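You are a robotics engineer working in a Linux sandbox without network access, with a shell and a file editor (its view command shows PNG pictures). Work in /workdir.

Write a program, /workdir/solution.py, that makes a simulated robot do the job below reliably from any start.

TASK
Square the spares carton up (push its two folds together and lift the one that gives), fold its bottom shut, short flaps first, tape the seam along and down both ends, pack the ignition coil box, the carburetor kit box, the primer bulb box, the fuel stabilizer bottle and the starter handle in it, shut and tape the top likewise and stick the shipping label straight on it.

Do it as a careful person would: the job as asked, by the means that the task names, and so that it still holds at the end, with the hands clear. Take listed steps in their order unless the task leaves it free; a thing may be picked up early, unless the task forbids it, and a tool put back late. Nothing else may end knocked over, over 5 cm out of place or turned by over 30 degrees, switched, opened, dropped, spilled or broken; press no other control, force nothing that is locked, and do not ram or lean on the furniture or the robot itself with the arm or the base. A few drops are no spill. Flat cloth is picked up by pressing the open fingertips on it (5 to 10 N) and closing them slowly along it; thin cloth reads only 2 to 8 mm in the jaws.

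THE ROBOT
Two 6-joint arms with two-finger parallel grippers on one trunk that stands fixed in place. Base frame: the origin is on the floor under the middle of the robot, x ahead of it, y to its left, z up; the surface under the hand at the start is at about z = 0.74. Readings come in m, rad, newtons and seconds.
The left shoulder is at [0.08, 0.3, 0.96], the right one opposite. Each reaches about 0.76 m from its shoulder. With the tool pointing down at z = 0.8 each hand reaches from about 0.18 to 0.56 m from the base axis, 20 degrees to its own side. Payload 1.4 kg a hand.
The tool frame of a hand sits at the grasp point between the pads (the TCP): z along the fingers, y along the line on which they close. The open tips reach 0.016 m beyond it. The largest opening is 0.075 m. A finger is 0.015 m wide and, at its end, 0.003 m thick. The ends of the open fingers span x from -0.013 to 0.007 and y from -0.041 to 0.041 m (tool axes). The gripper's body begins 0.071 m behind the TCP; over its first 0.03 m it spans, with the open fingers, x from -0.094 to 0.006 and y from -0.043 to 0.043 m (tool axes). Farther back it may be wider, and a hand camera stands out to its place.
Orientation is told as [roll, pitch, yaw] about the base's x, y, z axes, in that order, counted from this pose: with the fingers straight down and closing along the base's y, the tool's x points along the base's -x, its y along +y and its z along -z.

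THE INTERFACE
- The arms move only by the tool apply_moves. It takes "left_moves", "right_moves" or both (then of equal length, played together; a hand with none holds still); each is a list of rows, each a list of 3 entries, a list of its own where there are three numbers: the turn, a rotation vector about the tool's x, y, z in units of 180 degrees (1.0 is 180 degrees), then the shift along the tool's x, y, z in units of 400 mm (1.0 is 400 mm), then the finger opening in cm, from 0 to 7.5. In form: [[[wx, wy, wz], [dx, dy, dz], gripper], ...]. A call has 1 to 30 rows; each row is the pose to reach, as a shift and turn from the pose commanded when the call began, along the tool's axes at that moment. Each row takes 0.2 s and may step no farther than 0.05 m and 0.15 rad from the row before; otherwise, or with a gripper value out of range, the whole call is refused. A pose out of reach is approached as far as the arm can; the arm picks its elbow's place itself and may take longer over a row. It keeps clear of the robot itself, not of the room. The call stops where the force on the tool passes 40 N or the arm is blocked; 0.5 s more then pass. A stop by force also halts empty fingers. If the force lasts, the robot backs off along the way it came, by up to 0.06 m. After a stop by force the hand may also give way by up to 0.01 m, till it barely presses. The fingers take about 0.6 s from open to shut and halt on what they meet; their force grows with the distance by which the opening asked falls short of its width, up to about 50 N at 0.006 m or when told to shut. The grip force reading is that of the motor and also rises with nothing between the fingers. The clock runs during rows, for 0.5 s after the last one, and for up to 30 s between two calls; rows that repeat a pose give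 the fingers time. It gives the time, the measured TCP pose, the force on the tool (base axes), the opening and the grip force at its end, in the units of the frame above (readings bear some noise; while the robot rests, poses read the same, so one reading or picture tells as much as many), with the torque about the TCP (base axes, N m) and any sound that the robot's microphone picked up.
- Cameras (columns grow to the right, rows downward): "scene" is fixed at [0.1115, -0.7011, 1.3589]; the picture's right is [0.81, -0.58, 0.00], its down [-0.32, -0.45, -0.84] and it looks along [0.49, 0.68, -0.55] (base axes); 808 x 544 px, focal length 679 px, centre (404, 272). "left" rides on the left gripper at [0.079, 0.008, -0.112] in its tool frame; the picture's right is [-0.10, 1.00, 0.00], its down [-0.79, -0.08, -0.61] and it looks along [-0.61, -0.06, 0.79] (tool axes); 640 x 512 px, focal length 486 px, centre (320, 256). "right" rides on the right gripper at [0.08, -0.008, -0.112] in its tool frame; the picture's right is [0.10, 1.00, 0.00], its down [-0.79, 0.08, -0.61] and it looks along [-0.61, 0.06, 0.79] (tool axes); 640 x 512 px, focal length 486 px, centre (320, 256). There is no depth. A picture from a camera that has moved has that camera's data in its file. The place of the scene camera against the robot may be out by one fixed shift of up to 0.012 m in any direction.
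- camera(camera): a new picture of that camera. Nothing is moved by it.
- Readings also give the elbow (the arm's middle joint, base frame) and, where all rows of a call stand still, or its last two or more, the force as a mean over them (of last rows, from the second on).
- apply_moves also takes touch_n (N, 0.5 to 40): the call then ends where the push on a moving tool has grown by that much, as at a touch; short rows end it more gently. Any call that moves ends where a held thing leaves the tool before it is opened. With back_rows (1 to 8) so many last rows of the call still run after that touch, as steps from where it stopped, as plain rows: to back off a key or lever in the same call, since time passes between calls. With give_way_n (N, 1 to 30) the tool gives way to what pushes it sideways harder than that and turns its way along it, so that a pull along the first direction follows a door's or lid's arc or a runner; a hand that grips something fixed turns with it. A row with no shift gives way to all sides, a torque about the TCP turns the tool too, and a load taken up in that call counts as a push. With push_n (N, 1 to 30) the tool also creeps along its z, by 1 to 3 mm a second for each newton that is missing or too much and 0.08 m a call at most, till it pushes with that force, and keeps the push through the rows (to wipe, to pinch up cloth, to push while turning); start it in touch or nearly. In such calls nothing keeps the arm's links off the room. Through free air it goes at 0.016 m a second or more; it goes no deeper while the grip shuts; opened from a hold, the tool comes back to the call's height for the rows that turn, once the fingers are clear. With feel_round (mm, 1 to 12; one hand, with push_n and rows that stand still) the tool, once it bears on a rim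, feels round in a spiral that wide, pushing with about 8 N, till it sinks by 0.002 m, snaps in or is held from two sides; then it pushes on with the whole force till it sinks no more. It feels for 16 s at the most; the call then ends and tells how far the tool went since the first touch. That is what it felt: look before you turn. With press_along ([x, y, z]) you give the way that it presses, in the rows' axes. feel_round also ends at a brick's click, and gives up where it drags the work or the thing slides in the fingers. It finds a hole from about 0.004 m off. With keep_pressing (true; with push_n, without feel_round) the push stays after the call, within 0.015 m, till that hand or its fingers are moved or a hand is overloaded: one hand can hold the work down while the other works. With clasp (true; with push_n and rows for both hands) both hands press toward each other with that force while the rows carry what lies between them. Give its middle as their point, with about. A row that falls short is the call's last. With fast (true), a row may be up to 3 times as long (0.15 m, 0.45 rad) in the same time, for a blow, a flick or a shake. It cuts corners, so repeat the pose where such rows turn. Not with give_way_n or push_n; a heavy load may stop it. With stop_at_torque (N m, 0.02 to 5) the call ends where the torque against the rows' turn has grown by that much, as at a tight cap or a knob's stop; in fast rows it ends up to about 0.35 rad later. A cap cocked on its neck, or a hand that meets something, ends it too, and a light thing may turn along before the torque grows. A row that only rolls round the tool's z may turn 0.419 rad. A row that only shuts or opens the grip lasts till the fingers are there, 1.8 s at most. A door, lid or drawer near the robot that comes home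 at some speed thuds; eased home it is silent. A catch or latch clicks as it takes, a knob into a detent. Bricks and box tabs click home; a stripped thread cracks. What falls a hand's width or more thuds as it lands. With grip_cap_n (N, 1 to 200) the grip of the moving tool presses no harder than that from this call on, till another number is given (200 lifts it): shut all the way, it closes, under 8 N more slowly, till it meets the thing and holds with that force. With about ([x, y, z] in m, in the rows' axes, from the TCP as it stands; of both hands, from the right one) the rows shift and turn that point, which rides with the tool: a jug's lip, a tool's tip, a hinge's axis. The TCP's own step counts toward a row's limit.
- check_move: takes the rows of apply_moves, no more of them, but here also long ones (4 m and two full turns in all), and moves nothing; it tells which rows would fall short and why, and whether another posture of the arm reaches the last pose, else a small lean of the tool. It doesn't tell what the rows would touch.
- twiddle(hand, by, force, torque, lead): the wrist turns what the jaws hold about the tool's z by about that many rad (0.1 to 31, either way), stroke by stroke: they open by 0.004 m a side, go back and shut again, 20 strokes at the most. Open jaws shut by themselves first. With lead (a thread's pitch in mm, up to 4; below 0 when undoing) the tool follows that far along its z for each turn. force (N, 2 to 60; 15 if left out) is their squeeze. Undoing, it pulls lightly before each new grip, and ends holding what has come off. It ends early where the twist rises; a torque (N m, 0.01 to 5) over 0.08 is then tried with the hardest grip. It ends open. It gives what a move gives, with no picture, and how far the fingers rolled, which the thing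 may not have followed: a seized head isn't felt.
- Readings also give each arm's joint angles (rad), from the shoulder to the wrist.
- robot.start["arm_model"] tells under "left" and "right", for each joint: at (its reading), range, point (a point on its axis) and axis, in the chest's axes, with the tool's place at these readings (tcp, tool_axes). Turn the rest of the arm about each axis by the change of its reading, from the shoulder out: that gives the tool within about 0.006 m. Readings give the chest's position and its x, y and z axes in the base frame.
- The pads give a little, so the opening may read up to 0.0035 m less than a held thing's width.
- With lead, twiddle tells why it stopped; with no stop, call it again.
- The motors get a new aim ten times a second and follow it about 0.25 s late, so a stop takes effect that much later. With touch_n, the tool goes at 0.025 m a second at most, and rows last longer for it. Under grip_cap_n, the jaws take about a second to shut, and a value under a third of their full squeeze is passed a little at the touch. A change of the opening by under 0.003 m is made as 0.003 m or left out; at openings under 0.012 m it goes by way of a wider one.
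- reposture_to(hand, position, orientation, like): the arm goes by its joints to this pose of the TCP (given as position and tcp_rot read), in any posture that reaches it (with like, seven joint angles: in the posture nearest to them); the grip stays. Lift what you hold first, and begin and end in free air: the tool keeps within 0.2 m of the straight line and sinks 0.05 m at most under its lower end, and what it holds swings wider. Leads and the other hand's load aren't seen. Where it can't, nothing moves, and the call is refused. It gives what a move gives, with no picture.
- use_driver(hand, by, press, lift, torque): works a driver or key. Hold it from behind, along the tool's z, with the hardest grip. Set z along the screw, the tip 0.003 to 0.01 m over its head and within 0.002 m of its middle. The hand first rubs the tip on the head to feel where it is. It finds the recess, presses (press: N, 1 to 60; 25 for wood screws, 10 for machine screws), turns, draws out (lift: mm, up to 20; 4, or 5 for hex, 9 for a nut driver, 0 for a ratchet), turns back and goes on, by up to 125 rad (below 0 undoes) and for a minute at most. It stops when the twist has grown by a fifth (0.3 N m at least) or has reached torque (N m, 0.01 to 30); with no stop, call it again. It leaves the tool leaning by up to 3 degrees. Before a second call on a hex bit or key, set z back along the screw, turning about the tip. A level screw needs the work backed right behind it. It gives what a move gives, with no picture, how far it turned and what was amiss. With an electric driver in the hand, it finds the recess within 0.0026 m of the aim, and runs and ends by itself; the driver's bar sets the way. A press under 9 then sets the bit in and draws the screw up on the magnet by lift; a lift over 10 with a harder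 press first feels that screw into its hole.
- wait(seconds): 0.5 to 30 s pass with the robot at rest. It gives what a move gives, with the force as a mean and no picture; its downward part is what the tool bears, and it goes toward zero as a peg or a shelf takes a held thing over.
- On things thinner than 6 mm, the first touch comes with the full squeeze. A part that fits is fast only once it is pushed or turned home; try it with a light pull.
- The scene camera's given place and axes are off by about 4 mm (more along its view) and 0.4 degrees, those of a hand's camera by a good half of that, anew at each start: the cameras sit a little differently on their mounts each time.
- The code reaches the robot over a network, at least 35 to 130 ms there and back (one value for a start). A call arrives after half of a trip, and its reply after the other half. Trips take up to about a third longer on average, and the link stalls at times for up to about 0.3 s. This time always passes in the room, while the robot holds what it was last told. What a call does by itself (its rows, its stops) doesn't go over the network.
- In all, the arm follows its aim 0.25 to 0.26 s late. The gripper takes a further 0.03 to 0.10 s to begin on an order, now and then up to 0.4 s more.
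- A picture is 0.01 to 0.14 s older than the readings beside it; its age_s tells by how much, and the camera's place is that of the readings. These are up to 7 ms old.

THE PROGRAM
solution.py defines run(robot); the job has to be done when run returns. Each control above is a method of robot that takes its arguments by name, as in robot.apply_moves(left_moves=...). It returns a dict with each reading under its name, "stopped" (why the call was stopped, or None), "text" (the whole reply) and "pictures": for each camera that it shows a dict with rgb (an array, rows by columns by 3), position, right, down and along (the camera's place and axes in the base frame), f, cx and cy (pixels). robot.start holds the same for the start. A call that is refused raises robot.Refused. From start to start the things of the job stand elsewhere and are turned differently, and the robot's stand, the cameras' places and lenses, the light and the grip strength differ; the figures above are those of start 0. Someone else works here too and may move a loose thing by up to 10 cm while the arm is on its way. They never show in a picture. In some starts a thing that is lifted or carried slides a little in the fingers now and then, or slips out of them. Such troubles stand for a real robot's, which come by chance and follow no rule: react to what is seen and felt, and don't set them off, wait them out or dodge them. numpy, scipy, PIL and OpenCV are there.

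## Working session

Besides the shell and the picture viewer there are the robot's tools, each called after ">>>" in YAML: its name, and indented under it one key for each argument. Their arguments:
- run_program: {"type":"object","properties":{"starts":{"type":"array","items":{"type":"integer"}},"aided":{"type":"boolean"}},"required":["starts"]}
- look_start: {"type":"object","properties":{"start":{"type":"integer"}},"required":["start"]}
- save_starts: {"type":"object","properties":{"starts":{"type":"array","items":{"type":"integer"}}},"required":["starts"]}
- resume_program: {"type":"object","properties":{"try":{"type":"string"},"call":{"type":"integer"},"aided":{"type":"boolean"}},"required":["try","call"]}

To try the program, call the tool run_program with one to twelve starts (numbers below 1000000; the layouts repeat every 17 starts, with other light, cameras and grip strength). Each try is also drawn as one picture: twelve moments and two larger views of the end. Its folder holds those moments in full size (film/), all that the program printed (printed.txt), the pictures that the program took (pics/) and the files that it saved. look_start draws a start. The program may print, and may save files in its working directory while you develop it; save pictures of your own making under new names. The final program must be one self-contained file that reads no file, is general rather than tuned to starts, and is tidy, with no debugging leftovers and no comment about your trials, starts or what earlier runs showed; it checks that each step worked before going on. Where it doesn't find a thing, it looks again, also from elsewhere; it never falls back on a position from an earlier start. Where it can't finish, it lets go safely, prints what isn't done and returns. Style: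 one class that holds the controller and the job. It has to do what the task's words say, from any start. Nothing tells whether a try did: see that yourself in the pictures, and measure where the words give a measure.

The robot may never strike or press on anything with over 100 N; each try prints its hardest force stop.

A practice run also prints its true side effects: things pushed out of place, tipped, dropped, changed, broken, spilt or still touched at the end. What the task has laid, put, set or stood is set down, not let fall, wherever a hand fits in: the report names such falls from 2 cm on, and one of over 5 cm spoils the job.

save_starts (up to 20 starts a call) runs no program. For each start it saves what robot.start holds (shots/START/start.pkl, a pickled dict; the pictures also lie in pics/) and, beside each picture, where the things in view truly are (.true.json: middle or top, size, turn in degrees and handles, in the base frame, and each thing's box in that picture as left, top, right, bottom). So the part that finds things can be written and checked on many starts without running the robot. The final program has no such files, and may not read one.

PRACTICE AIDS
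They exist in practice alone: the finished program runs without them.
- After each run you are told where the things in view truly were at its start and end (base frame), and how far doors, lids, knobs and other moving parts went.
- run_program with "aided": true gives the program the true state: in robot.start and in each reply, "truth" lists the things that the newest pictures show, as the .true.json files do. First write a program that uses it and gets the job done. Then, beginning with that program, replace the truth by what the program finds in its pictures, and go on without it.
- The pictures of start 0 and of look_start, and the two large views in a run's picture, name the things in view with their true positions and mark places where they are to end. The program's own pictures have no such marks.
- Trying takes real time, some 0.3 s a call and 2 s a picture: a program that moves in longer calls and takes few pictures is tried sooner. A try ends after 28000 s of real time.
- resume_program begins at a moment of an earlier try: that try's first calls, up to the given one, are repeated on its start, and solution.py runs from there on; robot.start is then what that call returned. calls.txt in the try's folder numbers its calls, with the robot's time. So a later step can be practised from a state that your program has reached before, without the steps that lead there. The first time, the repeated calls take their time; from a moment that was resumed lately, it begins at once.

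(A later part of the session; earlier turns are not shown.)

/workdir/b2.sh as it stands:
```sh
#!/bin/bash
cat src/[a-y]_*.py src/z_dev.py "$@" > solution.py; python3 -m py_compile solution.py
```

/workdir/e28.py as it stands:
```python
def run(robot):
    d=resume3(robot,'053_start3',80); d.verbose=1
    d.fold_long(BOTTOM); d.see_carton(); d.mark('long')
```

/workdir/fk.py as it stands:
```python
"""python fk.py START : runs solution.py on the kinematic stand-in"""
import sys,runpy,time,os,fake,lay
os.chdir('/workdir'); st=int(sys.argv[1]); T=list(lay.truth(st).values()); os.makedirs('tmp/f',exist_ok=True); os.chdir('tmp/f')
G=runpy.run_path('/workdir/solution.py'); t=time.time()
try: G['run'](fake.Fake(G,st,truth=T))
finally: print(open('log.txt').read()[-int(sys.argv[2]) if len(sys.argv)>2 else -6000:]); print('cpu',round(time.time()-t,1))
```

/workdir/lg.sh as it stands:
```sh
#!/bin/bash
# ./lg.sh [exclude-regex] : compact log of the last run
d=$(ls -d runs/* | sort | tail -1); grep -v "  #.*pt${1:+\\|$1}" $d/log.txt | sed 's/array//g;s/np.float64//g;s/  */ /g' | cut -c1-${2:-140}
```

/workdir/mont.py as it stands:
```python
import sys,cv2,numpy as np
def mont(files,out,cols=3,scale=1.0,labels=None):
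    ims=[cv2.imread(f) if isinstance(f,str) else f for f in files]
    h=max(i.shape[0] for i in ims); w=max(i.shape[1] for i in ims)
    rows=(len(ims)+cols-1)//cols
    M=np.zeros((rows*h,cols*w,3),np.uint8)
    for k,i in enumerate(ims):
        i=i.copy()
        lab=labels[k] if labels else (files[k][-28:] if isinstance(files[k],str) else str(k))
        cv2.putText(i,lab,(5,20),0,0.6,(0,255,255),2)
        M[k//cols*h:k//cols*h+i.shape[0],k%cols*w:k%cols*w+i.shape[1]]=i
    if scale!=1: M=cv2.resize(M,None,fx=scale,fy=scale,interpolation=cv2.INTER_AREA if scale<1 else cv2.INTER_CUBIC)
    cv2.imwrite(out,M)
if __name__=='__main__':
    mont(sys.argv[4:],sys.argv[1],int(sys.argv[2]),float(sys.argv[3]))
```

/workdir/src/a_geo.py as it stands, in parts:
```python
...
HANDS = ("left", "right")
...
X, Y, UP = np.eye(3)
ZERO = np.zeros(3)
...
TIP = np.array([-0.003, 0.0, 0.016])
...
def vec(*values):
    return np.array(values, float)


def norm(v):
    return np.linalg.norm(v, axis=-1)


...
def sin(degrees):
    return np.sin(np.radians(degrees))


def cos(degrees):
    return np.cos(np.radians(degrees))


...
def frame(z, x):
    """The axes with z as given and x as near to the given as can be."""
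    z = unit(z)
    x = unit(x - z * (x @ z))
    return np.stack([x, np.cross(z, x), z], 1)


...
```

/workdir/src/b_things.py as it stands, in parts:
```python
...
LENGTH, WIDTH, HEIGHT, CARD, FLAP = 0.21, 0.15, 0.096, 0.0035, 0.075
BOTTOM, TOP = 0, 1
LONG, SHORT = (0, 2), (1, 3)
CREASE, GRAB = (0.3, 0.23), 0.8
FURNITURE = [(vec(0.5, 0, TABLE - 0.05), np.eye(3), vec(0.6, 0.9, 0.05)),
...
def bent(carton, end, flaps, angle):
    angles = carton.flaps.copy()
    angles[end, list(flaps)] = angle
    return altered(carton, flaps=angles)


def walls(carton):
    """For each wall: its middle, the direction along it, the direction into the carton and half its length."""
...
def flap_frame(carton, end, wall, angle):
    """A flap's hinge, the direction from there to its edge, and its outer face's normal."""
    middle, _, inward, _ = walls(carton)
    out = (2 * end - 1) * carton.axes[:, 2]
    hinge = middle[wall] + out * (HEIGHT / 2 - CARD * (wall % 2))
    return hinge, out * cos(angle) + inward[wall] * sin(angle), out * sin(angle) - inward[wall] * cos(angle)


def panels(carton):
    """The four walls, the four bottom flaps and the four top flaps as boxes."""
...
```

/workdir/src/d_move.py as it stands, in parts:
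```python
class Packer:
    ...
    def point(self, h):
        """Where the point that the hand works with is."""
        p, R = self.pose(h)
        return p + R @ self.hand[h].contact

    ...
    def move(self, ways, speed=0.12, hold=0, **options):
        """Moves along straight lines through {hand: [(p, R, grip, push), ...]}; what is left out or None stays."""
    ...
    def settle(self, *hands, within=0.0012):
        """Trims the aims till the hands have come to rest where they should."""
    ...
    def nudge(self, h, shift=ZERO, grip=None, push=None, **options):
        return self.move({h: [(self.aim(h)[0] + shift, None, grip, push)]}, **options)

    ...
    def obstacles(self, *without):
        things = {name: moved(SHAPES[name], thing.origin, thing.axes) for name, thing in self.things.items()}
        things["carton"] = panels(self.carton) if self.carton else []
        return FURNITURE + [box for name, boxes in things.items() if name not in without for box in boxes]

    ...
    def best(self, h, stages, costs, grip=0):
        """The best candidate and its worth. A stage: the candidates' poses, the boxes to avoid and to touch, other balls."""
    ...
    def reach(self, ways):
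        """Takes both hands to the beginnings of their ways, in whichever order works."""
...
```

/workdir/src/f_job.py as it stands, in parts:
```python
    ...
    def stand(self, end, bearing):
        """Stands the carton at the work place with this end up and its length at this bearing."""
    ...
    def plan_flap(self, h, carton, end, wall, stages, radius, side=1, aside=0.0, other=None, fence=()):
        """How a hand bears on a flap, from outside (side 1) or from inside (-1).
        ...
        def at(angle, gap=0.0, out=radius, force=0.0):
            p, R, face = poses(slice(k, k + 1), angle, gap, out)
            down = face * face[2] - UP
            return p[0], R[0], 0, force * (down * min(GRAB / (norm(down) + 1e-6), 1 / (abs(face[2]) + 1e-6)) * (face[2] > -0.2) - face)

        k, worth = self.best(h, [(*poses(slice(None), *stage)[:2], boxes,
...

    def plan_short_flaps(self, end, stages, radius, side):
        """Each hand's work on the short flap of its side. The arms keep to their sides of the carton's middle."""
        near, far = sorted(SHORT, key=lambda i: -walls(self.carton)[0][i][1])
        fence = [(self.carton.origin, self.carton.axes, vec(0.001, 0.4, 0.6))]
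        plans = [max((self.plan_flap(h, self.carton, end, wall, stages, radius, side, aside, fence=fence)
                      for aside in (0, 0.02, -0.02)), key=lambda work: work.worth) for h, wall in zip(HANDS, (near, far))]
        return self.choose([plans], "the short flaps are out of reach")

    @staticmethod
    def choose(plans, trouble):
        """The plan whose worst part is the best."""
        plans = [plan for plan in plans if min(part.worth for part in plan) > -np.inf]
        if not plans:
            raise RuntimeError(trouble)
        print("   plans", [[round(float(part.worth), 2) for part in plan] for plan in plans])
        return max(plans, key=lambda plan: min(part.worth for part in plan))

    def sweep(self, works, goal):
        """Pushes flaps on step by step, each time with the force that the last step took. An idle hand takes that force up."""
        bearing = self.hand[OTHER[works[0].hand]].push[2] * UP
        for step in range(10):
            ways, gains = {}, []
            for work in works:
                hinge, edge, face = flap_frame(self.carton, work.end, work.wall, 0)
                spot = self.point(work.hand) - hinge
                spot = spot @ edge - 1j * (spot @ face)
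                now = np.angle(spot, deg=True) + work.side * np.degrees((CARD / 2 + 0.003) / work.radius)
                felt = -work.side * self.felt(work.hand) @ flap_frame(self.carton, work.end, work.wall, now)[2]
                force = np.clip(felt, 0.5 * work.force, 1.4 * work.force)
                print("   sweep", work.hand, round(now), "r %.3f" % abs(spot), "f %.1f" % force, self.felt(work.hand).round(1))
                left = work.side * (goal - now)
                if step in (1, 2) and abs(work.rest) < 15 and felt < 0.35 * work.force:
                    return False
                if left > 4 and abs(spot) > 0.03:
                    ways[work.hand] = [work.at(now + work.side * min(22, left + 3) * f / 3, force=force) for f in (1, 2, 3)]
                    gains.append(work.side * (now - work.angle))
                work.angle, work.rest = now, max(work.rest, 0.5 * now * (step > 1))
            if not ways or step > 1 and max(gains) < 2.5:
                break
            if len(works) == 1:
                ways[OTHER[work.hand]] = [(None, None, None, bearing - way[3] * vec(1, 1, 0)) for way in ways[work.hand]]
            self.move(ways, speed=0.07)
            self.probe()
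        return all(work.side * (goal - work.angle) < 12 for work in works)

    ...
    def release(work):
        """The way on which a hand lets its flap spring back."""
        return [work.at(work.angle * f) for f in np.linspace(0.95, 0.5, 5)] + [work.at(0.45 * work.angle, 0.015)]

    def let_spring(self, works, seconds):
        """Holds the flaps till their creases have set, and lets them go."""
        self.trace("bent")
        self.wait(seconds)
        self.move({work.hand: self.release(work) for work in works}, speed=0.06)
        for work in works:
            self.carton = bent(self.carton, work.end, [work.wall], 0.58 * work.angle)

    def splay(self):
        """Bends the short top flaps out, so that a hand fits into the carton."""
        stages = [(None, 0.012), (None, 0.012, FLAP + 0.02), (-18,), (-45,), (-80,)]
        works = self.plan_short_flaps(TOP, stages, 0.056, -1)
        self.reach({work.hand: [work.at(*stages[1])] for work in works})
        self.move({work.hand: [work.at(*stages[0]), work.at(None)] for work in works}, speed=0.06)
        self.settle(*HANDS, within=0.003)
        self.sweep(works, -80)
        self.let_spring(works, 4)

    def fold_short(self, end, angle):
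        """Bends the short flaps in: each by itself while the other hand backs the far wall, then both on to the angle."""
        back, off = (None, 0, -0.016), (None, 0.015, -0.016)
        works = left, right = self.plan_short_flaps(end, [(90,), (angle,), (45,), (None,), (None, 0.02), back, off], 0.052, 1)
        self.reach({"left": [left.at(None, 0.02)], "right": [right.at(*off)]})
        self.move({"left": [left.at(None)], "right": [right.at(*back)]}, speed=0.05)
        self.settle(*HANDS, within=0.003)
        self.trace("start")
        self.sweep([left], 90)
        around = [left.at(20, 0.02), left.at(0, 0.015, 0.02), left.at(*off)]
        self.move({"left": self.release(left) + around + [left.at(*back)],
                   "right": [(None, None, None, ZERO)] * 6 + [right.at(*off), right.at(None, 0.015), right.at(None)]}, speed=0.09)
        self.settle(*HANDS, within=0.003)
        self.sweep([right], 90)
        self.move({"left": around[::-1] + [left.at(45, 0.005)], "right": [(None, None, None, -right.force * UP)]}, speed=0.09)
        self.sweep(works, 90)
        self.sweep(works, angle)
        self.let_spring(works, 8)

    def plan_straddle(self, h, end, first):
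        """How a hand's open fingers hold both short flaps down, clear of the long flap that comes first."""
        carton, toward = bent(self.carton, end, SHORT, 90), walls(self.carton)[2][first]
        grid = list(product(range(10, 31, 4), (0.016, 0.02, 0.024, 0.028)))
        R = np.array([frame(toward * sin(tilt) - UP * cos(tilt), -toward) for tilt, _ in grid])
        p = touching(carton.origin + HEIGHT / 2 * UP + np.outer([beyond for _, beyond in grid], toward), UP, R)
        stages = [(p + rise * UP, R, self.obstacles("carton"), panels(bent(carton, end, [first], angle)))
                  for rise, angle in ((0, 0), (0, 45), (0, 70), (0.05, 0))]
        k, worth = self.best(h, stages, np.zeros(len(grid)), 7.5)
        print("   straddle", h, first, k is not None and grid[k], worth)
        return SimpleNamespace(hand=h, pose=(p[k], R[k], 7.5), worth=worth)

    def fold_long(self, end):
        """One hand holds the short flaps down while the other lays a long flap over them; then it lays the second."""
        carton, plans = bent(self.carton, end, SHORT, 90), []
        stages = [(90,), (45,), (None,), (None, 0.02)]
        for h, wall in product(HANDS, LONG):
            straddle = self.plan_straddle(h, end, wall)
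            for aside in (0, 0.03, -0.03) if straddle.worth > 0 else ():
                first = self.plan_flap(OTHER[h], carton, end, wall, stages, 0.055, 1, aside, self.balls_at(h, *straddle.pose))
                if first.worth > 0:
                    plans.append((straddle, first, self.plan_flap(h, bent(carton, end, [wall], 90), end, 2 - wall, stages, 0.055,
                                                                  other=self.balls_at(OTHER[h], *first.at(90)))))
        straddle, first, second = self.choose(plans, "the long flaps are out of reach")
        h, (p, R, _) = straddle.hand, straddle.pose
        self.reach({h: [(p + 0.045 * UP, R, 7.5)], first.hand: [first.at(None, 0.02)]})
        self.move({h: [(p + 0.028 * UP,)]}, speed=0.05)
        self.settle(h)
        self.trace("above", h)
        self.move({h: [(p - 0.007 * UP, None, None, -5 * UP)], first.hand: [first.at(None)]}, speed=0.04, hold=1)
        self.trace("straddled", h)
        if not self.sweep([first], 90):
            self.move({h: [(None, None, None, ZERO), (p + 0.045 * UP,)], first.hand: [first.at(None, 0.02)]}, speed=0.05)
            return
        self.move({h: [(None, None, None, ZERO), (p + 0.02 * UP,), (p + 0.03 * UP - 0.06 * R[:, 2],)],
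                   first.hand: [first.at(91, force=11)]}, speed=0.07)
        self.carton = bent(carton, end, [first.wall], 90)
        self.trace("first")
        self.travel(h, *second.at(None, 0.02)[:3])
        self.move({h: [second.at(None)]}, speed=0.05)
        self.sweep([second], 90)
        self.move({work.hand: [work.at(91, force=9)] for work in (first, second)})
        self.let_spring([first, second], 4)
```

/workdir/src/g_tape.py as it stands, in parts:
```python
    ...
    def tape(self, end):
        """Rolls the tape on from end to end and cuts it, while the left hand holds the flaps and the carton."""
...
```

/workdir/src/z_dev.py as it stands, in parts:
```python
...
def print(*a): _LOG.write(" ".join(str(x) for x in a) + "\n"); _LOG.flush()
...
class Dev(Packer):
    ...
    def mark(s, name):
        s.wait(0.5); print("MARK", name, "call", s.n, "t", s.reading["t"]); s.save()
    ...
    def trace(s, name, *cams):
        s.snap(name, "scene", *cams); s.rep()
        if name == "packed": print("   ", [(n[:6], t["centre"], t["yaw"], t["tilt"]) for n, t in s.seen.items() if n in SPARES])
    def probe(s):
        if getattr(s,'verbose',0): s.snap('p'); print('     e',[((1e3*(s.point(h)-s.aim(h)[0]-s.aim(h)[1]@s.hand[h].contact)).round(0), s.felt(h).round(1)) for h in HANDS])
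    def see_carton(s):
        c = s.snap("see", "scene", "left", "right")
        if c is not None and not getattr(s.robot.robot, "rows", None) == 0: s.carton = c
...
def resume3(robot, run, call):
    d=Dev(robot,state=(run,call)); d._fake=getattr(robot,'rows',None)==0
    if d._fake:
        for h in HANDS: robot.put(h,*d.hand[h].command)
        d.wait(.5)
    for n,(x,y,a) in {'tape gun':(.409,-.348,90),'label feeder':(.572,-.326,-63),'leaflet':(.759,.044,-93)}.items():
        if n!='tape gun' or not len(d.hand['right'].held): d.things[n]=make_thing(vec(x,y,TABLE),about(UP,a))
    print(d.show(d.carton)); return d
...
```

>>> resume_program:
  try: "053_start3"
  call: 80
  aided: true

```text
start 3: the program ran to its end; ended at 154 s after 16 calls; force stops 0; side effects: none; picture: runs/055_start3/film.png
truly, at the start (base frame, m): spares carton middle [0.357, 0.124, 0.742], turned -76.0 degrees; ignition coil box middle [0.568, 0.298, 0.758], turned -24.0 degrees; spares carton inside top [0.316, 0.114, 0.818], turned -76.0 degrees; carburetor kit box middle [0.275, 0.443, 0.752], turned 23.0 degrees; primer bulb box middle [0.443, 0.494, 0.756], turned -74.0 degrees; fuel stabilizer bottle middle [0.397, 0.355, 0.753], turned -61.0 degrees; starter handle middle [0.289, 0.322, 0.75], turned -93.0 degrees; shipping label middle [0.549, -0.338, 0.815], turned -63.0 degrees; spares carton back bottom flap middle [0.308, -0.042, 0.751], turned to 0.0 degrees (shut 90.0, open 0.0); spares carton right bottom flap middle [0.319, -0.071, 0.744], turned to -0.0 degrees (shut 90.0, open 0.0); spares carton front bottom flap middle [0.273, 0.103, 0.742], turned to 0.0 degrees (shut 90.0, open 0.0); spares carton back wall middle [0.392, -0.022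, 0.751], turned to 178.0 degrees (shut 90.0, open 0.0); spares carton left bottom flap middle [0.27, 0.134, 0.748], turned to 0.0 degrees (shut 90.0, open 0.0); spares carton right wall middle [0.399, -0.052, 0.744], turned to 2.0 degrees (shut 90.0, open 0.0); spares carton left wall middle [0.35, 0.153, 0.748], turned to 2.0 degrees (shut 90.0, open 0.0); spares carton back top flap middle [0.476, -0.002, 0.751], turned to 0.0 degrees (shut 90.0, open 0.0)
truly, at the end (base frame, m): spares carton middle [0.322, -0.03, 0.864], turned -68.0 degrees; ignition coil box middle [0.568, 0.298, 0.758], turned -24.0 degrees; spares carton inside top [0.393, -0.001, 0.906], turned -68.0 degrees; carburetor kit box middle [0.275, 0.443, 0.752], turned 23.0 degrees; primer bulb box middle [0.443, 0.494, 0.756], turned -74.0 degrees; fuel stabilizer bottle middle [0.397, 0.355, 0.753], turned -61.0 degrees; starter handle middle [0.289, 0.322, 0.75], turned -93.0 degrees; shipping label middle [0.549, -0.338, 0.815], turned -63.0 degrees; spares carton front bottom flap middle [0.323, -0.03, 0.95], turned to 1.4 degrees (shut 90.0, open 0.0); spares carton back bottom flap middle [0.467, 0.023, 0.95], turned to -1.5 degrees (shut 90.0, open 0.0); spares carton right bottom flap middle [0.422, -0.067, 0.914], turned to 80.6 degrees (shut 90.0, open 0.0); spares carton left bottom flap middle [0.366, 0.059, 0.91], turned to 87.1 degrees (shut 90.0, open 0.0); spares carton back wall middle [0.466, 0.022, 0.864], turned to 92.6 degrees (shut 90.0, open 0.0); spares carton left wall middle [0.353, 0.095, 0.864], turned to 87.4 degrees (shut 90.0, open 0.0); spares carton right wall middle [0.435, -0.103, 0.864], turned to 87.4 degrees (shut 90.0, open 0.0); spares carton front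 top flap middle [0.322, -0.03, 0.778], turned to 1.0 degrees (shut 90.0, open 0.0)
truly, parts that move: spares carton back bottom flap turns from 90 (shut) to 0 (open) degrees: 0 at the start, -2.4 to 0 on the way, -1.5 at the end; spares carton right bottom flap turns from 90 (shut) to 0 (open) degrees: -0 at the start, -0 to 134.5 on the way, 80.6 at the end; spares carton front bottom flap turns from 90 (shut) to 0 (open) degrees: 0 at the start, -7.7 to 3 on the way, 1.4 at the end; spares carton back wall turns from 90 (shut) to 0 (open) degrees: 178 at the start, 90.9 to 178 on the way, 92.6 at the end; spares carton left bottom flap turns from 90 (shut) to 0 (open) degrees: 0 at the start, 0 to 133.4 on the way, 87.1 at the end; spares carton right wall turns from 90 (shut) to 0 (open) degrees: 2 at the start, 2 to 89.1 on the way, 87.4 at the end; spares carton left wall turns from 90 (shut) to 0 (open) degrees: 2 at the start, 2 to 89.1 on the way, 87.4 at the end; spares carton back top flap turns from 90 (shut) to 0 (open) degrees: 0 at the start, 0 to 0.8 on the way, 0.8 at the end
```

```bash
cd /workdir; ./lg.sh "" 170; python3 mont.py v/a.png 2 0.8 runs/055_start3/s*_p_scene.jpg runs/055_start3/s*straddled_left.jpg runs/055_start3/s*straddled_scene.jpg
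```

```text
at [ 0.388 -0.002 0.864] x -71.3 z [-0. 0. -1.] skew 87 bot [-1 80 -1 79] top [0 0 ? 0]
 straddle left 0 (22, 0.024) 1.125035637731322
 straddle left 2 False -inf
 straddle right 0 (22, 0.024) 1.1254836865176958
 straddle right 2 False -inf
 plans [[1.13, 0.69, 0.77], [1.13, 0.15, 0.66]]
== above #86 at [ 0.388 -0.002 0.864] x -71.3 z [-0. 0. -1.] skew 87 bot [-1 80 -1 79] top [0 ? 0 ?]
== straddled #89 at [ 0.388 -0.002 0.864] x -71.2 z [-0. -0. -1.] skew 87 bot [-1 104 -1 105] top [0 0 0 ?]
 sweep right -4 r 0.052 f 2.7 [-0. 0. 0.4]
== p #91 at [ 0.39 -0. 0.864] x -67.4 z [-0. 0. -1.] skew 87 bot [3 104 -1 ?] top [1 0 ? ?]
 e [(([-8., 1., -9.]), ([-1.6, -0. , -3.3])), (([ -5., -8., -19.]), ([ 0.6, -0.5, 0.6]))]
 sweep right 15 r 0.035 f 2.7 [ 0.6 -0.5 0.6]
== see #95 at [ 0.393 -0.001 0.864] x -67.6 z [-0. -0. -1.] skew 87 bot [1 80 -1 87] top [1 0 ? ?]
MARK long call 96 t 154.5
```

View /workdir/v/a.png

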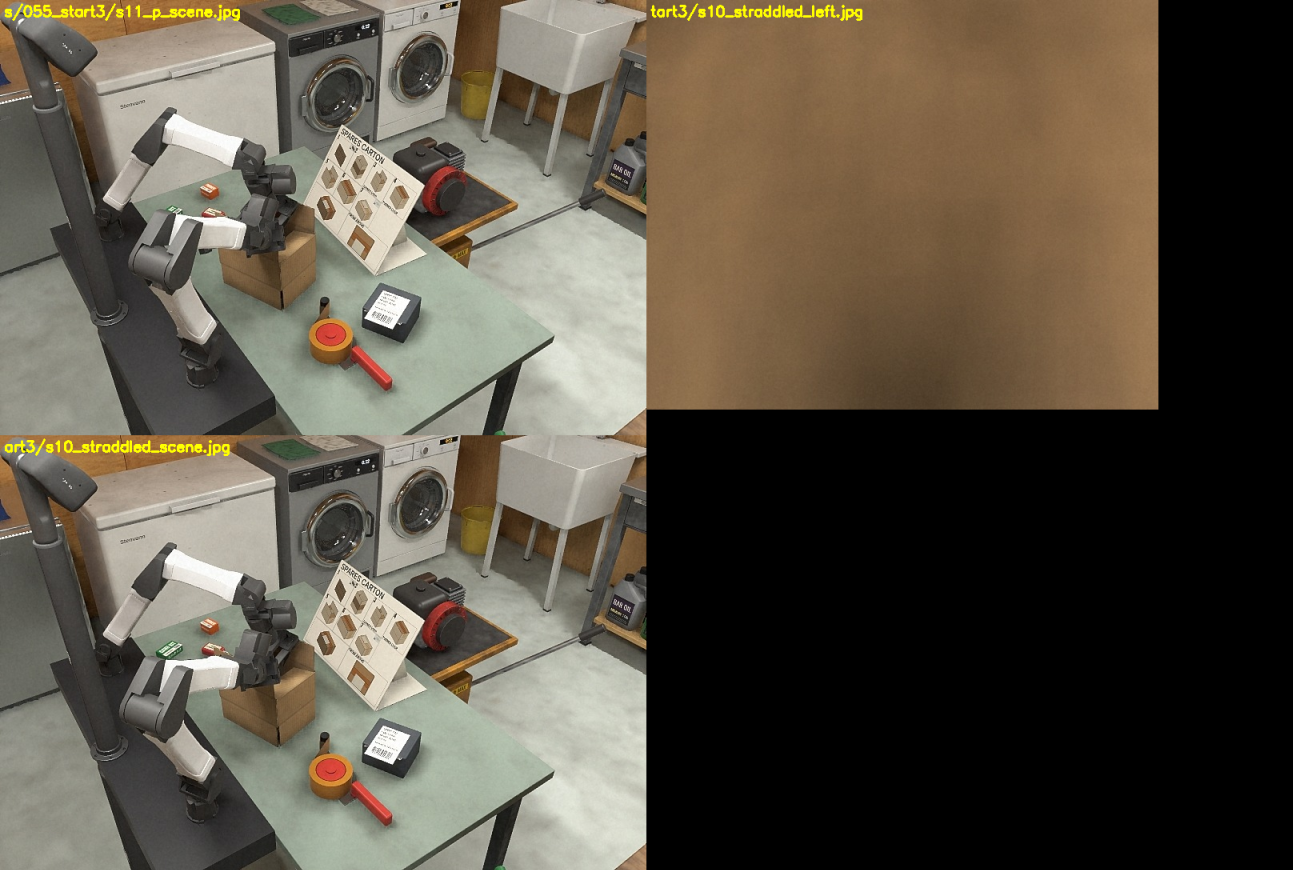

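```bash
cd /workdir; python3 - <<'E'
s=open('src/f_job.py').read()
s=s.replace("""            down = face * face[2] - UP
            return p[0], R[0], 0, force * (down * min(GRAB / (norm(down) + 1e-6), 1 / (abs(face[2]) + 1e-6)) * (face[2] > -0.2) - face)
""","""            return p[0], R[0], 0, -face * force
""")
a=s.index("    def plan_straddle"); b=s.index("    def fold_long")
s=s[:a]+'''    def plan_straddle(self, h, end, first):
        """How a hand's fingers, spread in the gap between the short flaps, hold them down, clear of the first long flap."""
        carton, toward = bent(self.carton, end, SHORT, 90), walls(self.carton)[2][first]
        grid = list(product(range(6, 31, 4), (0.02, 0.024, 0.028, 0.032), (1, -1)))
        R = np.array([frame(flip * toward * sin(tilt) - UP * cos(tilt), -flip * toward) for tilt, _, flip in grid])
        p = carton.origin + (HEIGHT / 2 - CARD - 0.014) * UP + np.outer([beyond for _, beyond, _ in grid], toward) - R @ TIP
        stages = [(p + rise * UP, R, self.obstacles("carton"), panels(bent(carton, end, [first], angle)))
                  for rise, angle in ((0, 0), (0, 45), (0, 70), (0.06, 0))]
        k, worth = self.best(h, stages, np.zeros(len(grid)), 4.4)
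        print("   straddle", h, first, k is not None and grid[k], worth)
        return SimpleNamespace(hand=h, pose=(p[k], R[k], 4.4), worth=worth)

'''+s[b:]
s=s.replace('''        self.reach({h: [(p + 0.045 * UP, R, 7.5)], first.hand: [first.at(None, 0.02)]})
        self.move({h: [(p + 0.028 * UP,)]}, speed=0.05)
        self.settle(h)
        self.trace("above", h)
        self.move({h: [(p - 0.007 * UP, None, None, -5 * UP)], first.hand: [first.at(None)]}, speed=0.04, hold=1)
        self.trace("straddled", h)
''','''        rise = FLAP * cos(self.carton.flaps[end, list(SHORT)].mean()) + 0.004
        self.reach({h: [(p + (rise + 0.025) * UP, R, 4.2)], first.hand: [first.at(None, 0.02)]})
        self.settle(h)
        self.move({h: [(p + rise * UP,)]}, speed=0.05)
        self.settle(h)
        self.trace("above")
        self.nudge(h, grip=5.8, hold=5, grip_cap_n=12)
        self.trace("spread")
        self.nudge(h, grip=6.6, hold=5, grip_cap_n=12)
        self.trace("spread")
        self.move({h: [(p, None, None, -2 * UP)], first.hand: [first.at(None)]}, speed=0.04, hold=1)
        self.settle(first.hand, within=0.003)
        self.trace("straddled")
''')
s=s.replace('''            self.move({h: [(None, None, None, ZERO), (p + 0.045 * UP,)], first.hand: [first.at(None, 0.02)]}, speed=0.05)
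            return
        self.move({h: [(None, None, None, ZERO), (p + 0.02 * UP,), (p + 0.03 * UP - 0.06 * R[:, 2],)],
                   first.hand: [first.at(91, force=11)]}, speed=0.07)
''','''            self.move({h: [(None, None, 4.2, ZERO), (p + 0.045 * UP,)], first.hand: [first.at(None, 0.02)]}, speed=0.05)
            return
        self.move({h: [(None, None, 4.2, ZERO)], first.hand: [first.at(91, force=16)]}, hold=2)
        self.move({h: [(p + 0.03 * UP,), (p + 0.04 * UP - 0.06 * R[:, 2],)]}, speed=0.07)
''')
open('src/f_job.py','w').write(s)
s=open('src/b_things.py').read()
s=s.replace("CREASE, GRAB = (0.3, 0.23), 0.8","CREASE = (0.3, 0.23)")
open('src/b_things.py','w').write(s)
E
./b2.sh e28.py; python3 fk.py 3 4500 | grep -v "  #\|==" | head
```

```text
at [ 0.388 -0.002  0.864] x -71.3 z [-0.  0. -1.] skew 87 bot [-1 80 -1 79] top [0 0 ? 0]
   straddle left 0 (18, 0.02, 1) 0.07875399155206954
   straddle left 2 (14, 0.032, -1) 0.5707367491986045
   straddle right 0 (18, 0.02, 1) 0.06583748224714027
   straddle right 2 (14, 0.032, -1) 0.570093482556155
   plans [[0.08, 0.87, 0.77], [0.57, 0.26, 1.28], [0.57, 0.02, 1.28], [0.57, 0.27, 1.28]]
   sweep left -3 r 0.055 f 2.7 [-0.  0.  0.]
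     e [(array([-7., -3., -5.]), array([-0.1, -0. ,  0.4])), (array([14.,  6., -1.]), array([ 0., -0.,  0.]))]
   sweep left 27 r 0.053 f 2.7 [-0.1 -0.   0.4]
MARK long call 100 t 17.6
```

>>> resume_program:
  try: "053_start3"
  call: 80
  aided: true

```text
start 3: the program ran to its end; ended at 170 s after 28 calls; force stops 0; side effects: none; picture: runs/056_start3/film.png
truly, at the start (base frame, m): spares carton middle [0.357, 0.124, 0.742], turned -76.0 degrees; ignition coil box middle [0.568, 0.298, 0.758], turned -24.0 degrees; spares carton inside top [0.316, 0.114, 0.818], turned -76.0 degrees; carburetor kit box middle [0.275, 0.443, 0.752], turned 23.0 degrees; primer bulb box middle [0.443, 0.494, 0.756], turned -74.0 degrees; fuel stabilizer bottle middle [0.397, 0.355, 0.753], turned -61.0 degrees; starter handle middle [0.289, 0.322, 0.75], turned -93.0 degrees; shipping label middle [0.549, -0.338, 0.815], turned -63.0 degrees; spares carton back bottom flap middle [0.308, -0.042, 0.751], turned to 0.0 degrees (shut 90.0, open 0.0); spares carton right bottom flap middle [0.319, -0.071, 0.744], turned to -0.0 degrees (shut 90.0, open 0.0); spares carton front bottom flap middle [0.273, 0.103, 0.742], turned to 0.0 degrees (shut 90.0, open 0.0); spares carton back wall middle [0.392, -0.022, 0.751], turned to 178.0 degrees (shut 90.0, open 0.0); spares carton left bottom flap middle [0.27, 0.134, 0.748], turned to 0.0 degrees (shut 90.0, open 0.0); spares carton right wall middle [0.399, -0.052, 0.744], turned to 2.0 degrees (shut 90.0, open 0.0); spares carton left wall middle [0.35, 0.153, 0.748], turned to 2.0 degrees (shut 90.0, open 0.0); spares carton back top flap middle [0.476, -0.002, 0.751], turned to 0.0 degrees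 (shut 90.0, open 0.0)
truly, at the end (base frame, m): spares carton middle [0.295, -0.03, 0.864], turned -67.0 degrees; ignition coil box middle [0.568, 0.298, 0.758], turned -24.0 degrees; carburetor kit box middle [0.275, 0.443, 0.752], turned 23.0 degrees; primer bulb box middle [0.443, 0.494, 0.756], turned -74.0 degrees; starter handle middle [0.289, 0.322, 0.75], turned -93.0 degrees; shipping label middle [0.549, -0.338, 0.815], turned -63.0 degrees; spares carton front bottom flap middle [0.294, -0.03, 0.95], turned to -1.4 degrees (shut 90.0, open 0.0); spares carton back bottom flap middle [0.437, 0.025, 0.95], turned to 1.5 degrees (shut 90.0, open 0.0); spares carton right bottom flap middle [0.395, -0.066, 0.916], turned to 78.0 degrees (shut 90.0, open 0.0); spares carton left bottom flap middle [0.338, 0.062, 0.918], turned to 75.6 degrees (shut 90.0, open 0.0); spares carton back wall middle [0.438, 0.026, 0.864], turned to 92.2 degrees (shut 90.0, open 0.0); spares carton right wall middle [0.409, -0.1, 0.864], turned to 87.8 degrees (shut 90.0, open 0.0); spares carton left wall middle [0.325, 0.096, 0.864], turned to 87.8 degrees (shut 90.0, open 0.0); spares carton front top flap middle [0.296, -0.029, 0.778], turned to 1.7 degrees (shut 90.0, open 0.0); spares carton back top flap middle [0.439, 0.026, 0.778], turned to -1.0 degrees (shut 90.0, open 0.0); spares carton right top flap middle [0.408, -0.1, 0.782], turned to 0.0 degrees (shut 90.0, open 0.0)
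truly, parts that move: spares carton back bottom flap turns from 90 (shut) to 0 (open) degrees: 0 at the start, -1.5 to 6.5 on the way, 1.5 at the end; spares carton right bottom flap turns from 90 (shut) to 0 (open) degrees: -0 at the start, -0 to 80.6 on the way, 78 at the end; spares carton front bottom flap turns from 90 (shut) to 0 (open) degrees: 0 at the start, -1.5 to 0 on the way, -1.4 at the end; spares carton back wall turns from 90 (shut) to 0 (open) degrees: 178 at the start, 90.6 to 178 on the way, 92.2 at the end; spares carton left bottom flap turns from 90 (shut) to 0 (open) degrees: 0 at the start, 0 to 79.8 on the way, 75.6 at the end; spares carton right wall turns from 90 (shut) to 0 (open) degrees: 2 at the start, 2 to 89.4 on the way, 87.8 at the end; spares carton left wall turns from 90 (shut) to 0 (open) degrees: 2 at the start, 2 to 89.4 on the way, 87.8 at the end; spares carton back top flap turns from 90 (shut) to 0 (open) degrees: 0 at the start, -1.5 to 1.5 on the way, -1 at the end
```

```bash
cd /workdir; sed 's/array//g;s/np.float64//g;s/  */ /g' runs/056_start3/log.txt | cut -c1-125 | sed -n 6,40p; python3 mont.py v/a.png 2 0.8 runs/056_start3/s*above_scene.jpg runs/056_start3/s*straddled_scene.jpg
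```

```text
 plans [[0.08, 0.87, 0.77], [0.57, 0.26, 1.28], [0.57, 0.02, 1.28], [0.57, 0.27, 1.28]]
== above #90 at [ 0.388 -0.002 0.864] x -71.3 z [-0. 0. -1.] skew 87 bot [-1 80 -1 79] top [0 ? ? ?]
 #90 t=153.6 l pt [0.481 0.055 0.97 ] e [1.6 1.5 4.2] deg [ 0.2 -0.8 0.3] F [0.6, -0.7, 1.0] w 0.0 36.7 cmd [ 1. -0. 4.] [ 1.
 #90 t=153.6 r pt [ 0.358 -0.012 0.909] e [ 0.3 -0.2 -1.9] deg [-0.1 0.1 0.1] F [-0.8, -0.2, 0.1] w 0.0423 0.0 cmd [4. 3. 3.]
== spread #92 at [0.387 0.003 0.864] x -71.6 z [ 0. -0. -1.] skew 88 bot [-1 79 -1 77] top [0 ? ? ?]
 #92 t=155.7 l pt [0.48 0.055 0.97 ] e [1.3 1.6 3.7] deg [ 0.2 -0.7 0.3] F [-0.6, 0.1, 0.7] w 0.0 36.6 cmd [ 2. -1. 4.] [ 1.2
 #92 t=155.7 r pt [ 0.358 -0.012 0.911] e [0.4 0. 0. ] deg [ 0.2 -0.1 -0.1] F [0.4, -1.0, 5.6] w 0.0551 0.0 cmd [ -9. -0. -12
== spread #94 at [0.389 0.004 0.864] x -71.6 z [ 0. -0. -1.] skew 88 bot [-1 67 -1 65] top [0 ? ? 0]
 #94 t=158.6 l pt [0.48 0.055 0.97 ] e [1.4 1.6 3.3] deg [ 0.2 -0.6 0.3] F [-0.4, 0.0, 0.3] w 0.0 36.8 cmd [ 1. -1. 6.] [ 0.9
 #94 t=158.6 r pt [ 0.36 -0.01 0.926] e [ 2.1 1.3 15. ] deg [ 1.6 -1.4 -0.3] F [-0.4, -0.3, 8.1] w 0.0643 0.0 cmd [-5. -7. -4
== straddled #99 at [0.387 0.003 0.864] x -71.6 z [-0. 0. -1.] skew 88 bot [-1 69 1 67] top [0 ? ? 0]
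 #99 t=163.0 l pt [0.461 0.049 0.969] e [1. 2.2 2.3] deg [ 0.1 -0.5 0.3] F [3.4, 0.7, -0.2] w 0.0 36.8 cmd [ 3. 4. -1.] [ 0. 
 #99 t=163.0 r pt [ 0.358 -0.01 0.923] e [ 0.4 1.7 28.2] deg [ 2.1 -1.4 -0.6] F [-3.0, -1.4, 15.2] w 0.0619 0.1 cmd [ 0. -6. 
 sweep left -4 r 0.058 f 2.7 [ 0. -1.2 -0. ]
== p #101 at [0.384 0.006 0.864] x -69.0 z [-0. 0. -1.] skew 89 bot [-1 70 6 67] top [0 ? 0 ?]
 e [(([10., 6., -3.]), ([-2.4, -4.6, -0. ])), (([-2., 1., 28.]), ([ 4.7, 2.4, -13.9]))]
 sweep left 5 r 0.052 f 3.7 [-2.4 -4.6 -0. ]
== p #103 at [0.382 0.005 0.864] x -69.0 z [ 0. 0. -1.] skew 89 bot [-1 70 6 67] top [2 ? -1 ?]
 e [(([ 16., 10., -12.]), ([-3.8, -5.8, 0.6])), (([-4., 0., 28.]), ([ 5.7, 2.6, -14.2]))]
 sweep left 6 r 0.040 f 5.4 [-3.8 -5.8 0.6]
== see #107 at [0.365 0.001 0.864] x -66.8 z [-0. 0. -1.] skew 88 bot [-1 78 1 75] top [1 0 -1 ?]
MARK long call 108 t 169.6
```

```bash
cd /workdir
cp src/f_job.py v/f_job_straddle.py; python3 - <<'E'
s=open('src/f_job.py').read()
a=s.index("    def plan_straddle")
s=s[:a].rstrip()+"\n"
a=s.index("    def plan_short_flaps"); b=s.index("    @staticmethod\n    def choose")
s=s[:a]+'''    def plan_flaps(self, end, flaps, stages, radius, side):
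        """Each hand's work on the flap of its side. The arms keep to their sides of the carton's middle."""
        middle, along, inward, _ = walls(self.carton)
        near, far = sorted(flaps, key=lambda i: -middle[i][1])
        fence = [(self.carton.origin, frame(UP, inward[near]), vec(0.001, 0.4 if flaps == SHORT else 0.15, 0.6))]
        plans = [max((self.plan_flap(h, self.carton, end, wall, stages, radius, side, aside, fence=fence)
                      for aside in (0, 0.02, -0.02)), key=lambda work: work.worth) for h, wall in zip(HANDS, (near, far))]
        return self.choose([plans], "the flaps are out of reach")

'''+s[b:]
s=s.replace("self.plan_short_flaps(TOP, stages","self.plan_flaps(TOP, SHORT, stages").replace("def fold_short(self, end, angle):","def fold(self, end, flaps, angle):").replace("self.plan_short_flaps(end, [","self.plan_flaps(end, flaps, [")
s=s.replace("1.4 * work.force)","FMAX * work.force)")
open('src/f_job.py','w').write(s)
E
cat > e28.py <<'E'
FMAX=3.5
def run(robot):
    d=resume3(robot,'053_start3',80); d.verbose=1
    back, off = (None, 0, -0.016), (None, 0.015, -0.016)
    works = left, right = d.plan_flaps(BOTTOM, LONG, [(90,), (45,), (None,), (None, 0.02), back, off], 0.055, 1)
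    d.reach({"right": [right.at(None, 0.02)], "left": [left.at(*off)]})
    d.move({"right": [right.at(None)], "left": [left.at(*back)]}, speed=0.05)
    d.settle(*HANDS, within=0.003)
    for f in (3,5,7,9,12,15,18,22):
        hinge, edge, face = flap_frame(d.carton, BOTTOM, right.wall, 0)
        spot = d.point('right') - hinge; now=np.degrees(np.arctan2(-spot@face,spot@edge))+5
        if now>35: break
        w=right.at(now+4,force=f); d.move({'right':[w],'left':[(None,None,None,-w[3]*vec(1,1,0))]},speed=.05,hold=2); print(f,round(now)); d.probe()
    d.move({h:[(None,None,None,ZERO)] for h in HANDS}); d.probe()
E
./b2.sh e28.py; python3 fk.py 3 2500 | grep -v "  #\|==" | head -5
```

```text
at [ 0.388 -0.002  0.864] x -71.3 z [-0.  0. -1.] skew 87 bot [-1 80 -1 79] top [0 0 ? 0]
   plans [[0.12, 1.23]]
3 -1
     e [(array([-15.,  -5.,   1.]), array([-0.,  0., -0.])), (array([10.,  4., 10.]), array([ 0.,  0., -0.]))]
5 13
```

>>> resume_program:
  try: "053_start3"
  call: 80
  aided: false

```text
start 3: the program ran to its end; ended at 164 s after 23 calls; force stops 0; side effects: spares carton back is still touched; spares carton front bottom is still touched; spares carton back bottom is still touched; picture: runs/057_start3/film.png
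truly, at the start (base frame, m): spares carton middle [0.357, 0.124, 0.742], turned -76.0 degrees; ignition coil box middle [0.568, 0.298, 0.758], turned -24.0 degrees; spares carton inside top [0.316, 0.114, 0.818], turned -76.0 degrees; carburetor kit box middle [0.275, 0.443, 0.752], turned 23.0 degrees; primer bulb box middle [0.443, 0.494, 0.756], turned -74.0 degrees; fuel stabilizer bottle middle [0.397, 0.355, 0.753], turned -61.0 degrees; starter handle middle [0.289, 0.322, 0.75], turned -93.0 degrees; shipping label middle [0.549, -0.338, 0.815], turned -63.0 degrees; spares carton back bottom flap middle [0.308, -0.042, 0.751], turned to 0.0 degrees (shut 90.0, open 0.0); spares carton right bottom flap middle [0.319, -0.071, 0.744], turned to -0.0 degrees (shut 90.0, open 0.0); spares carton front bottom flap middle [0.273, 0.103, 0.742], turned to 0.0 degrees (shut 90.0, open 0.0); spares carton back wall middle [0.392, -0.022, 0.751], turned to 178.0 degrees (shut 90.0, open 0.0); spares carton left bottom flap middle [0.27, 0.134, 0.748], turned to 0.0 degrees (shut 90.0, open 0.0); spares carton right wall middle [0.399, -0.052, 0.744], turned to 2.0 degrees (shut 90.0, open 0.0); spares carton left wall middle [0.35, 0.153, 0.748], turned to 2.0 degrees (shut 90.0, open 0.0); spares carton back top flap middle [0.476, -0.002, 0.751], turned to 0.0 degrees (shut 90.0, open 0.0)
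truly, at the end (base frame, m): spares carton middle [0.326, -0.025, 0.871], turned -73.0 degrees; ignition coil box middle [0.568, 0.298, 0.758], turned -24.0 degrees; spares carton inside top [0.402, -0.003, 0.909], turned -73.0 degrees; starter handle middle [0.289, 0.322, 0.75], turned -93.0 degrees; shipping label middle [0.549, -0.338, 0.815], turned -63.0 degrees; spares carton front bottom flap middle [0.34, -0.021, 0.956], turned to 15.5 degrees (shut 90.0, open 0.0); spares carton back wall middle [0.473, 0.018, 0.863], turned to 90.3 degrees (shut 90.0, open 0.0); spares carton back bottom flap middle [0.477, 0.019, 0.949], turned to 1.5 degrees (shut 90.0, open 0.0); spares carton left bottom flap middle [0.382, 0.063, 0.918], turned to 80.6 degrees (shut 90.0, open 0.0); spares carton right bottom flap middle [0.422, -0.069, 0.918], turned to 80.5 degrees (shut 90.0, open 0.0); spares carton left wall middle [0.369, 0.099, 0.867], turned to 89.7 degrees (shut 90.0, open 0.0); spares carton right wall middle [0.43, -0.106, 0.867], turned to 89.7 degrees (shut 90.0, open 0.0); spares carton front top flap middle [0.322, -0.026, 0.785], turned to 0.7 degrees (shut 90.0, open 0.0); spares carton right top flap middle [0.426, -0.107, 0.785], turned to -0.0 degrees (shut 90.0, open 0.0); leaflet middle [0.759, 0.044, 0.873], turned -93.0 degrees; red tape gun middle [0.403, -0.347, 0.769], turned 92.0 degrees
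truly, parts that move: spares carton back bottom flap turns from 90 (shut) to 0 (open) degrees: 0 at the start, -1.5 to 2 on the way, 1.5 at the end; spares carton right bottom flap turns from 90 (shut) to 0 (open) degrees: -0 at the start, -0 to 82.5 on the way, 80.5 at the end; spares carton front bottom flap turns from 90 (shut) to 0 (open) degrees: 0 at the start, -1.5 to 22.9 on the way, 15.5 at the end; spares carton back wall turns from 90 (shut) to 0 (open) degrees: 178 at the start, 90 to 178 on the way, 90.3 at the end; spares carton left bottom flap turns from 90 (shut) to 0 (open) degrees: 0 at the start, 0 to 82.4 on the way, 80.6 at the end; spares carton right wall turns from 90 (shut) to 0 (open) degrees: 2 at the start, 2 to 90 on the way, 89.7 at the end; spares carton left wall turns from 90 (shut) to 0 (open) degrees: 2 at the start, 2 to 90 on the way, 89.7 at the end; spares carton back top flap turns from 90 (shut) to 0 (open) degrees: 0 at the start, 0 to 18.4 on the way, 6.6 at the end
```

```bash
cd /workdir
python3 - <<'E'
s=open('src/f_job.py').read()
s=s.replace("FMAX * work.force)","1.4 * work.force)")
a=s.index("    def fold(self")
s=s[:a]+'''    def fold(self, end, flaps, angle):
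        """Bends two flaps in: each by itself while the other hand backs the far wall, then both on to the angle."""
        back, off = (None, 0, -0.016), (None, 0.015, -0.016)
        works = left, right = self.plan_flaps(end, flaps, [(90,), (angle,), (45,), (None,), (None, 0.02), back, off], 0.053, 1)
        self.reach({"left": [left.at(None, 0.02)], "right": [right.at(*off)]})
        self.move({"left": [left.at(None)], "right": [right.at(*back)]}, speed=0.05)
        self.settle(*HANDS, within=0.003)
        self.trace("start")
        self.sweep([left], 90)
        around = [left.at(20, 0.02), left.at(0, 0.015, 0.02), left.at(*off)]
        self.move({"left": self.release(left) + around + [left.at(*back)],
                   "right": [(None, None, None, ZERO)] * 6 + [right.at(*off), right.at(None, 0.015), right.at(None)]}, speed=0.09)
        self.settle(*HANDS, within=0.003)
        self.trace("second")
        self.sweep([right], 90)
        self.move({"left": around[::-1] + [left.at(45, 0.005)], "right": [(None, None, None, -right.force * UP)]}, speed=0.09)
        self.sweep(works, 90)
        self.sweep(works, angle)
        self.let_spring(works, 10 if flaps == SHORT else 4)
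'''
open('src/f_job.py','w').write(s)
E
cat > e28.py <<'E'
def run(robot):
    d=resume3(robot,'053_start3',50)
    d.fold(BOTTOM,SHORT,141); d.see_carton(); d.mark('short')
    d.place=vec(.42,-.02,0); d.stand(BOTTOM,150); d.mark('turned')
    d.fold(BOTTOM,LONG,90); d.see_carton(); d.mark('long')
    if d.carton.flaps[BOTTOM].min()<40 and not d._fake: return
    d.tape(BOTTOM); d.see_carton(); d.mark('taped')
E
./b2.sh e28.py; python3 fk.py 3 25000 2>&1 | grep -v "  #\|==\|sweep" | head -25
```

```text
at [0.39  0.002 0.864] x -65.1 z [-0.  0. -1.] skew 89 bot [1 0 0 0] top [0 0 0 0]
   plans [[0.23, 0.5]]
MARK short call 70 t 29.9
    clasp [-0. -1. -0.] {'right': (18, 46, -1), 'left': (294, 52, 1)} 0.76
   carry plan 0 150 0.7598995457503387
MARK turned call 79 t 48.3
   plans [[1.28, 1.21]]
MARK long call 98 t 74.1

cpu 7.7
Traceback (most recent call last):
  File "/workdir/fk.py", line 5, in <module>
    try: G['run'](fake.Fake(G,st,truth=T))
         ~~~~~~~~^^^^^^^^^^^^^^^^^^^^^^^^^
  File "/workdir/solution.py", line 1272, in run
    d.tape(BOTTOM); d.see_carton(); d.mark('taped')
    ~~~~~~^^^^^^^^
  File "/workdir/solution.py", line 1014, in tape
    roll(runs[-1])
    ~~~~^^^^^^^^^^
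  File "/workdir/solution.py", line 1004, in roll
    raise RuntimeError("the tape gun doesn't roll on")
RuntimeError: the tape gun doesn't roll on
```

>>> resume_program:
  try: "053_start3"
  call: 50
  aided: true

```text
start 3: the program crashed; ended at 142 s after 31 calls; force stops 1, the hardest at 40 N; side effects: none; picture: runs/058_start3/film.png
truly, at the start (base frame, m): spares carton middle [0.357, 0.124, 0.742], turned -76.0 degrees; ignition coil box middle [0.568, 0.298, 0.758], turned -24.0 degrees; spares carton inside top [0.316, 0.114, 0.818], turned -76.0 degrees; carburetor kit box middle [0.275, 0.443, 0.752], turned 23.0 degrees; primer bulb box middle [0.443, 0.494, 0.756], turned -74.0 degrees; fuel stabilizer bottle middle [0.397, 0.355, 0.753], turned -61.0 degrees; starter handle middle [0.289, 0.322, 0.75], turned -93.0 degrees; shipping label middle [0.549, -0.338, 0.815], turned -63.0 degrees; spares carton back bottom flap middle [0.308, -0.042, 0.751], turned to 0.0 degrees (shut 90.0, open 0.0); spares carton right bottom flap middle [0.319, -0.071, 0.744], turned to -0.0 degrees (shut 90.0, open 0.0); spares carton front bottom flap middle [0.273, 0.103, 0.742], turned to 0.0 degrees (shut 90.0, open 0.0); spares carton back wall middle [0.392, -0.022, 0.751], turned to 178.0 degrees (shut 90.0, open 0.0); spares carton left bottom flap middle [0.27, 0.134, 0.748], turned to 0.0 degrees (shut 90.0, open 0.0); spares carton right wall middle [0.399, -0.052, 0.744], turned to 2.0 degrees (shut 90.0, open 0.0); spares carton left wall middle [0.35, 0.153, 0.748], turned to 2.0 degrees (shut 90.0, open 0.0); spares carton back top flap middle [0.476, -0.002, 0.751], turned to 0.0 degrees (shut 90.0, open 0.0)
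truly, at the end (base frame, m): spares carton middle [0.386, -0.067, 0.864], turned -23.0 degrees; ignition coil box middle [0.568, 0.298, 0.758], turned -24.0 degrees; spares carton inside top [0.416, 0.003, 0.906], turned -23.0 degrees; carburetor kit box middle [0.275, 0.443, 0.752], turned 23.0 degrees; primer bulb box middle [0.443, 0.494, 0.756], turned -74.0 degrees; shipping label middle [0.549, -0.338, 0.815], turned -63.0 degrees; spares carton front bottom flap middle [0.386, -0.067, 0.95], turned to 0.4 degrees (shut 90.0, open 0.0); spares carton back wall middle [0.52, 0.006, 0.864], turned to 129.1 degrees (shut 90.0, open 0.0); spares carton front top flap middle [0.386, -0.067, 0.778], turned to 0.2 degrees (shut 90.0, open 0.0); spares carton back bottom flap middle [0.52, 0.006, 0.95], turned to -0.0 degrees (shut 90.0, open 0.0); spares carton left wall middle [0.356, 0.012, 0.864], turned to 50.9 degrees (shut 90.0, open 0.0); spares carton back top flap middle [0.52, 0.005, 0.778], turned to 0.5 degrees (shut 90.0, open 0.0); spares carton left bottom flap middle [0.356, 0.012, 0.946], turned to 1.3 degrees (shut 90.0, open 0.0); spares carton left top flap middle [0.356, 0.012, 0.782], turned to 0.0 degrees (shut 90.0, open 0.0); spares carton right wall middle [0.55, -0.074, 0.864], turned to 50.9 degrees (shut 90.0, open 0.0); spares carton right bottom flap middle [0.55, -0.073, 0.946], turned to 1.3 degrees (shut 90.0, open 0.0)
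truly, parts that move: spares carton back bottom flap turns from 90 (shut) to 0 (open) degrees: 0 at the start, -1 to 1.5 on the way, -0 at the end; spares carton right bottom flap turns from 90 (shut) to 0 (open) degrees: -0 at the start, -0.4 to 3 on the way, 1.3 at the end; spares carton front bottom flap turns from 90 (shut) to 0 (open) degrees: 0 at the start, -0.4 to 1.1 on the way, 0.4 at the end; spares carton back wall turns from 90 (shut) to 0 (open) degrees: 178 at the start, 90.9 to 178 on the way, 129.1 at the end; spares carton left bottom flap turns from 90 (shut) to 0 (open) degrees: 0 at the start, 0 to 4.4 on the way, 1.3 at the end; spares carton right wall turns from 90 (shut) to 0 (open) degrees: 2 at the start, 2 to 89.1 on the way, 50.9 at the end; spares carton left wall turns from 90 (shut) to 0 (open) degrees: 2 at the start, 2 to 89.1 on the way, 50.9 at the end; spares carton back top flap turns from 90 (shut) to 0 (open) degrees: 0 at the start, 0 to 0.6 on the way, 0.5 at the end
Traceback (most recent call last):
  File "solution.py", line 1270, in run
    d.fold(BOTTOM,LONG,90); d.see_carton(); d.mark('long')
    ~~~~~~^^^^^^^^^^^^^^^^
  File "solution.py", line 889, in fold
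    works = left, right = self.plan_flaps(end, flaps, [(90,), (angle,), (45,), (None,), (None, 0.02), back, off], 0.053, 1)
                          ~~~~~~~~~~~~~~~^^^^^^^^^^^^^^^^^^^^^^^^^^^^^^^^^^^^^^^^^^^^^^^^^^^^^^^^^^^^^^^^^^^^^^^^^^^^^^^^^^
  File "solution.py", line 824, in plan_flaps
    return self.choose([plans], "the flaps are out of reach")
           ~~~~~~~~~~~^^^^^^^^^^^^^^^^^^^^^^^^^^^^^^^^^^^^^^^
  File "solution.py", line 831, in choose
    raise RuntimeError(trouble)
RuntimeError: the flaps are out of reach
```

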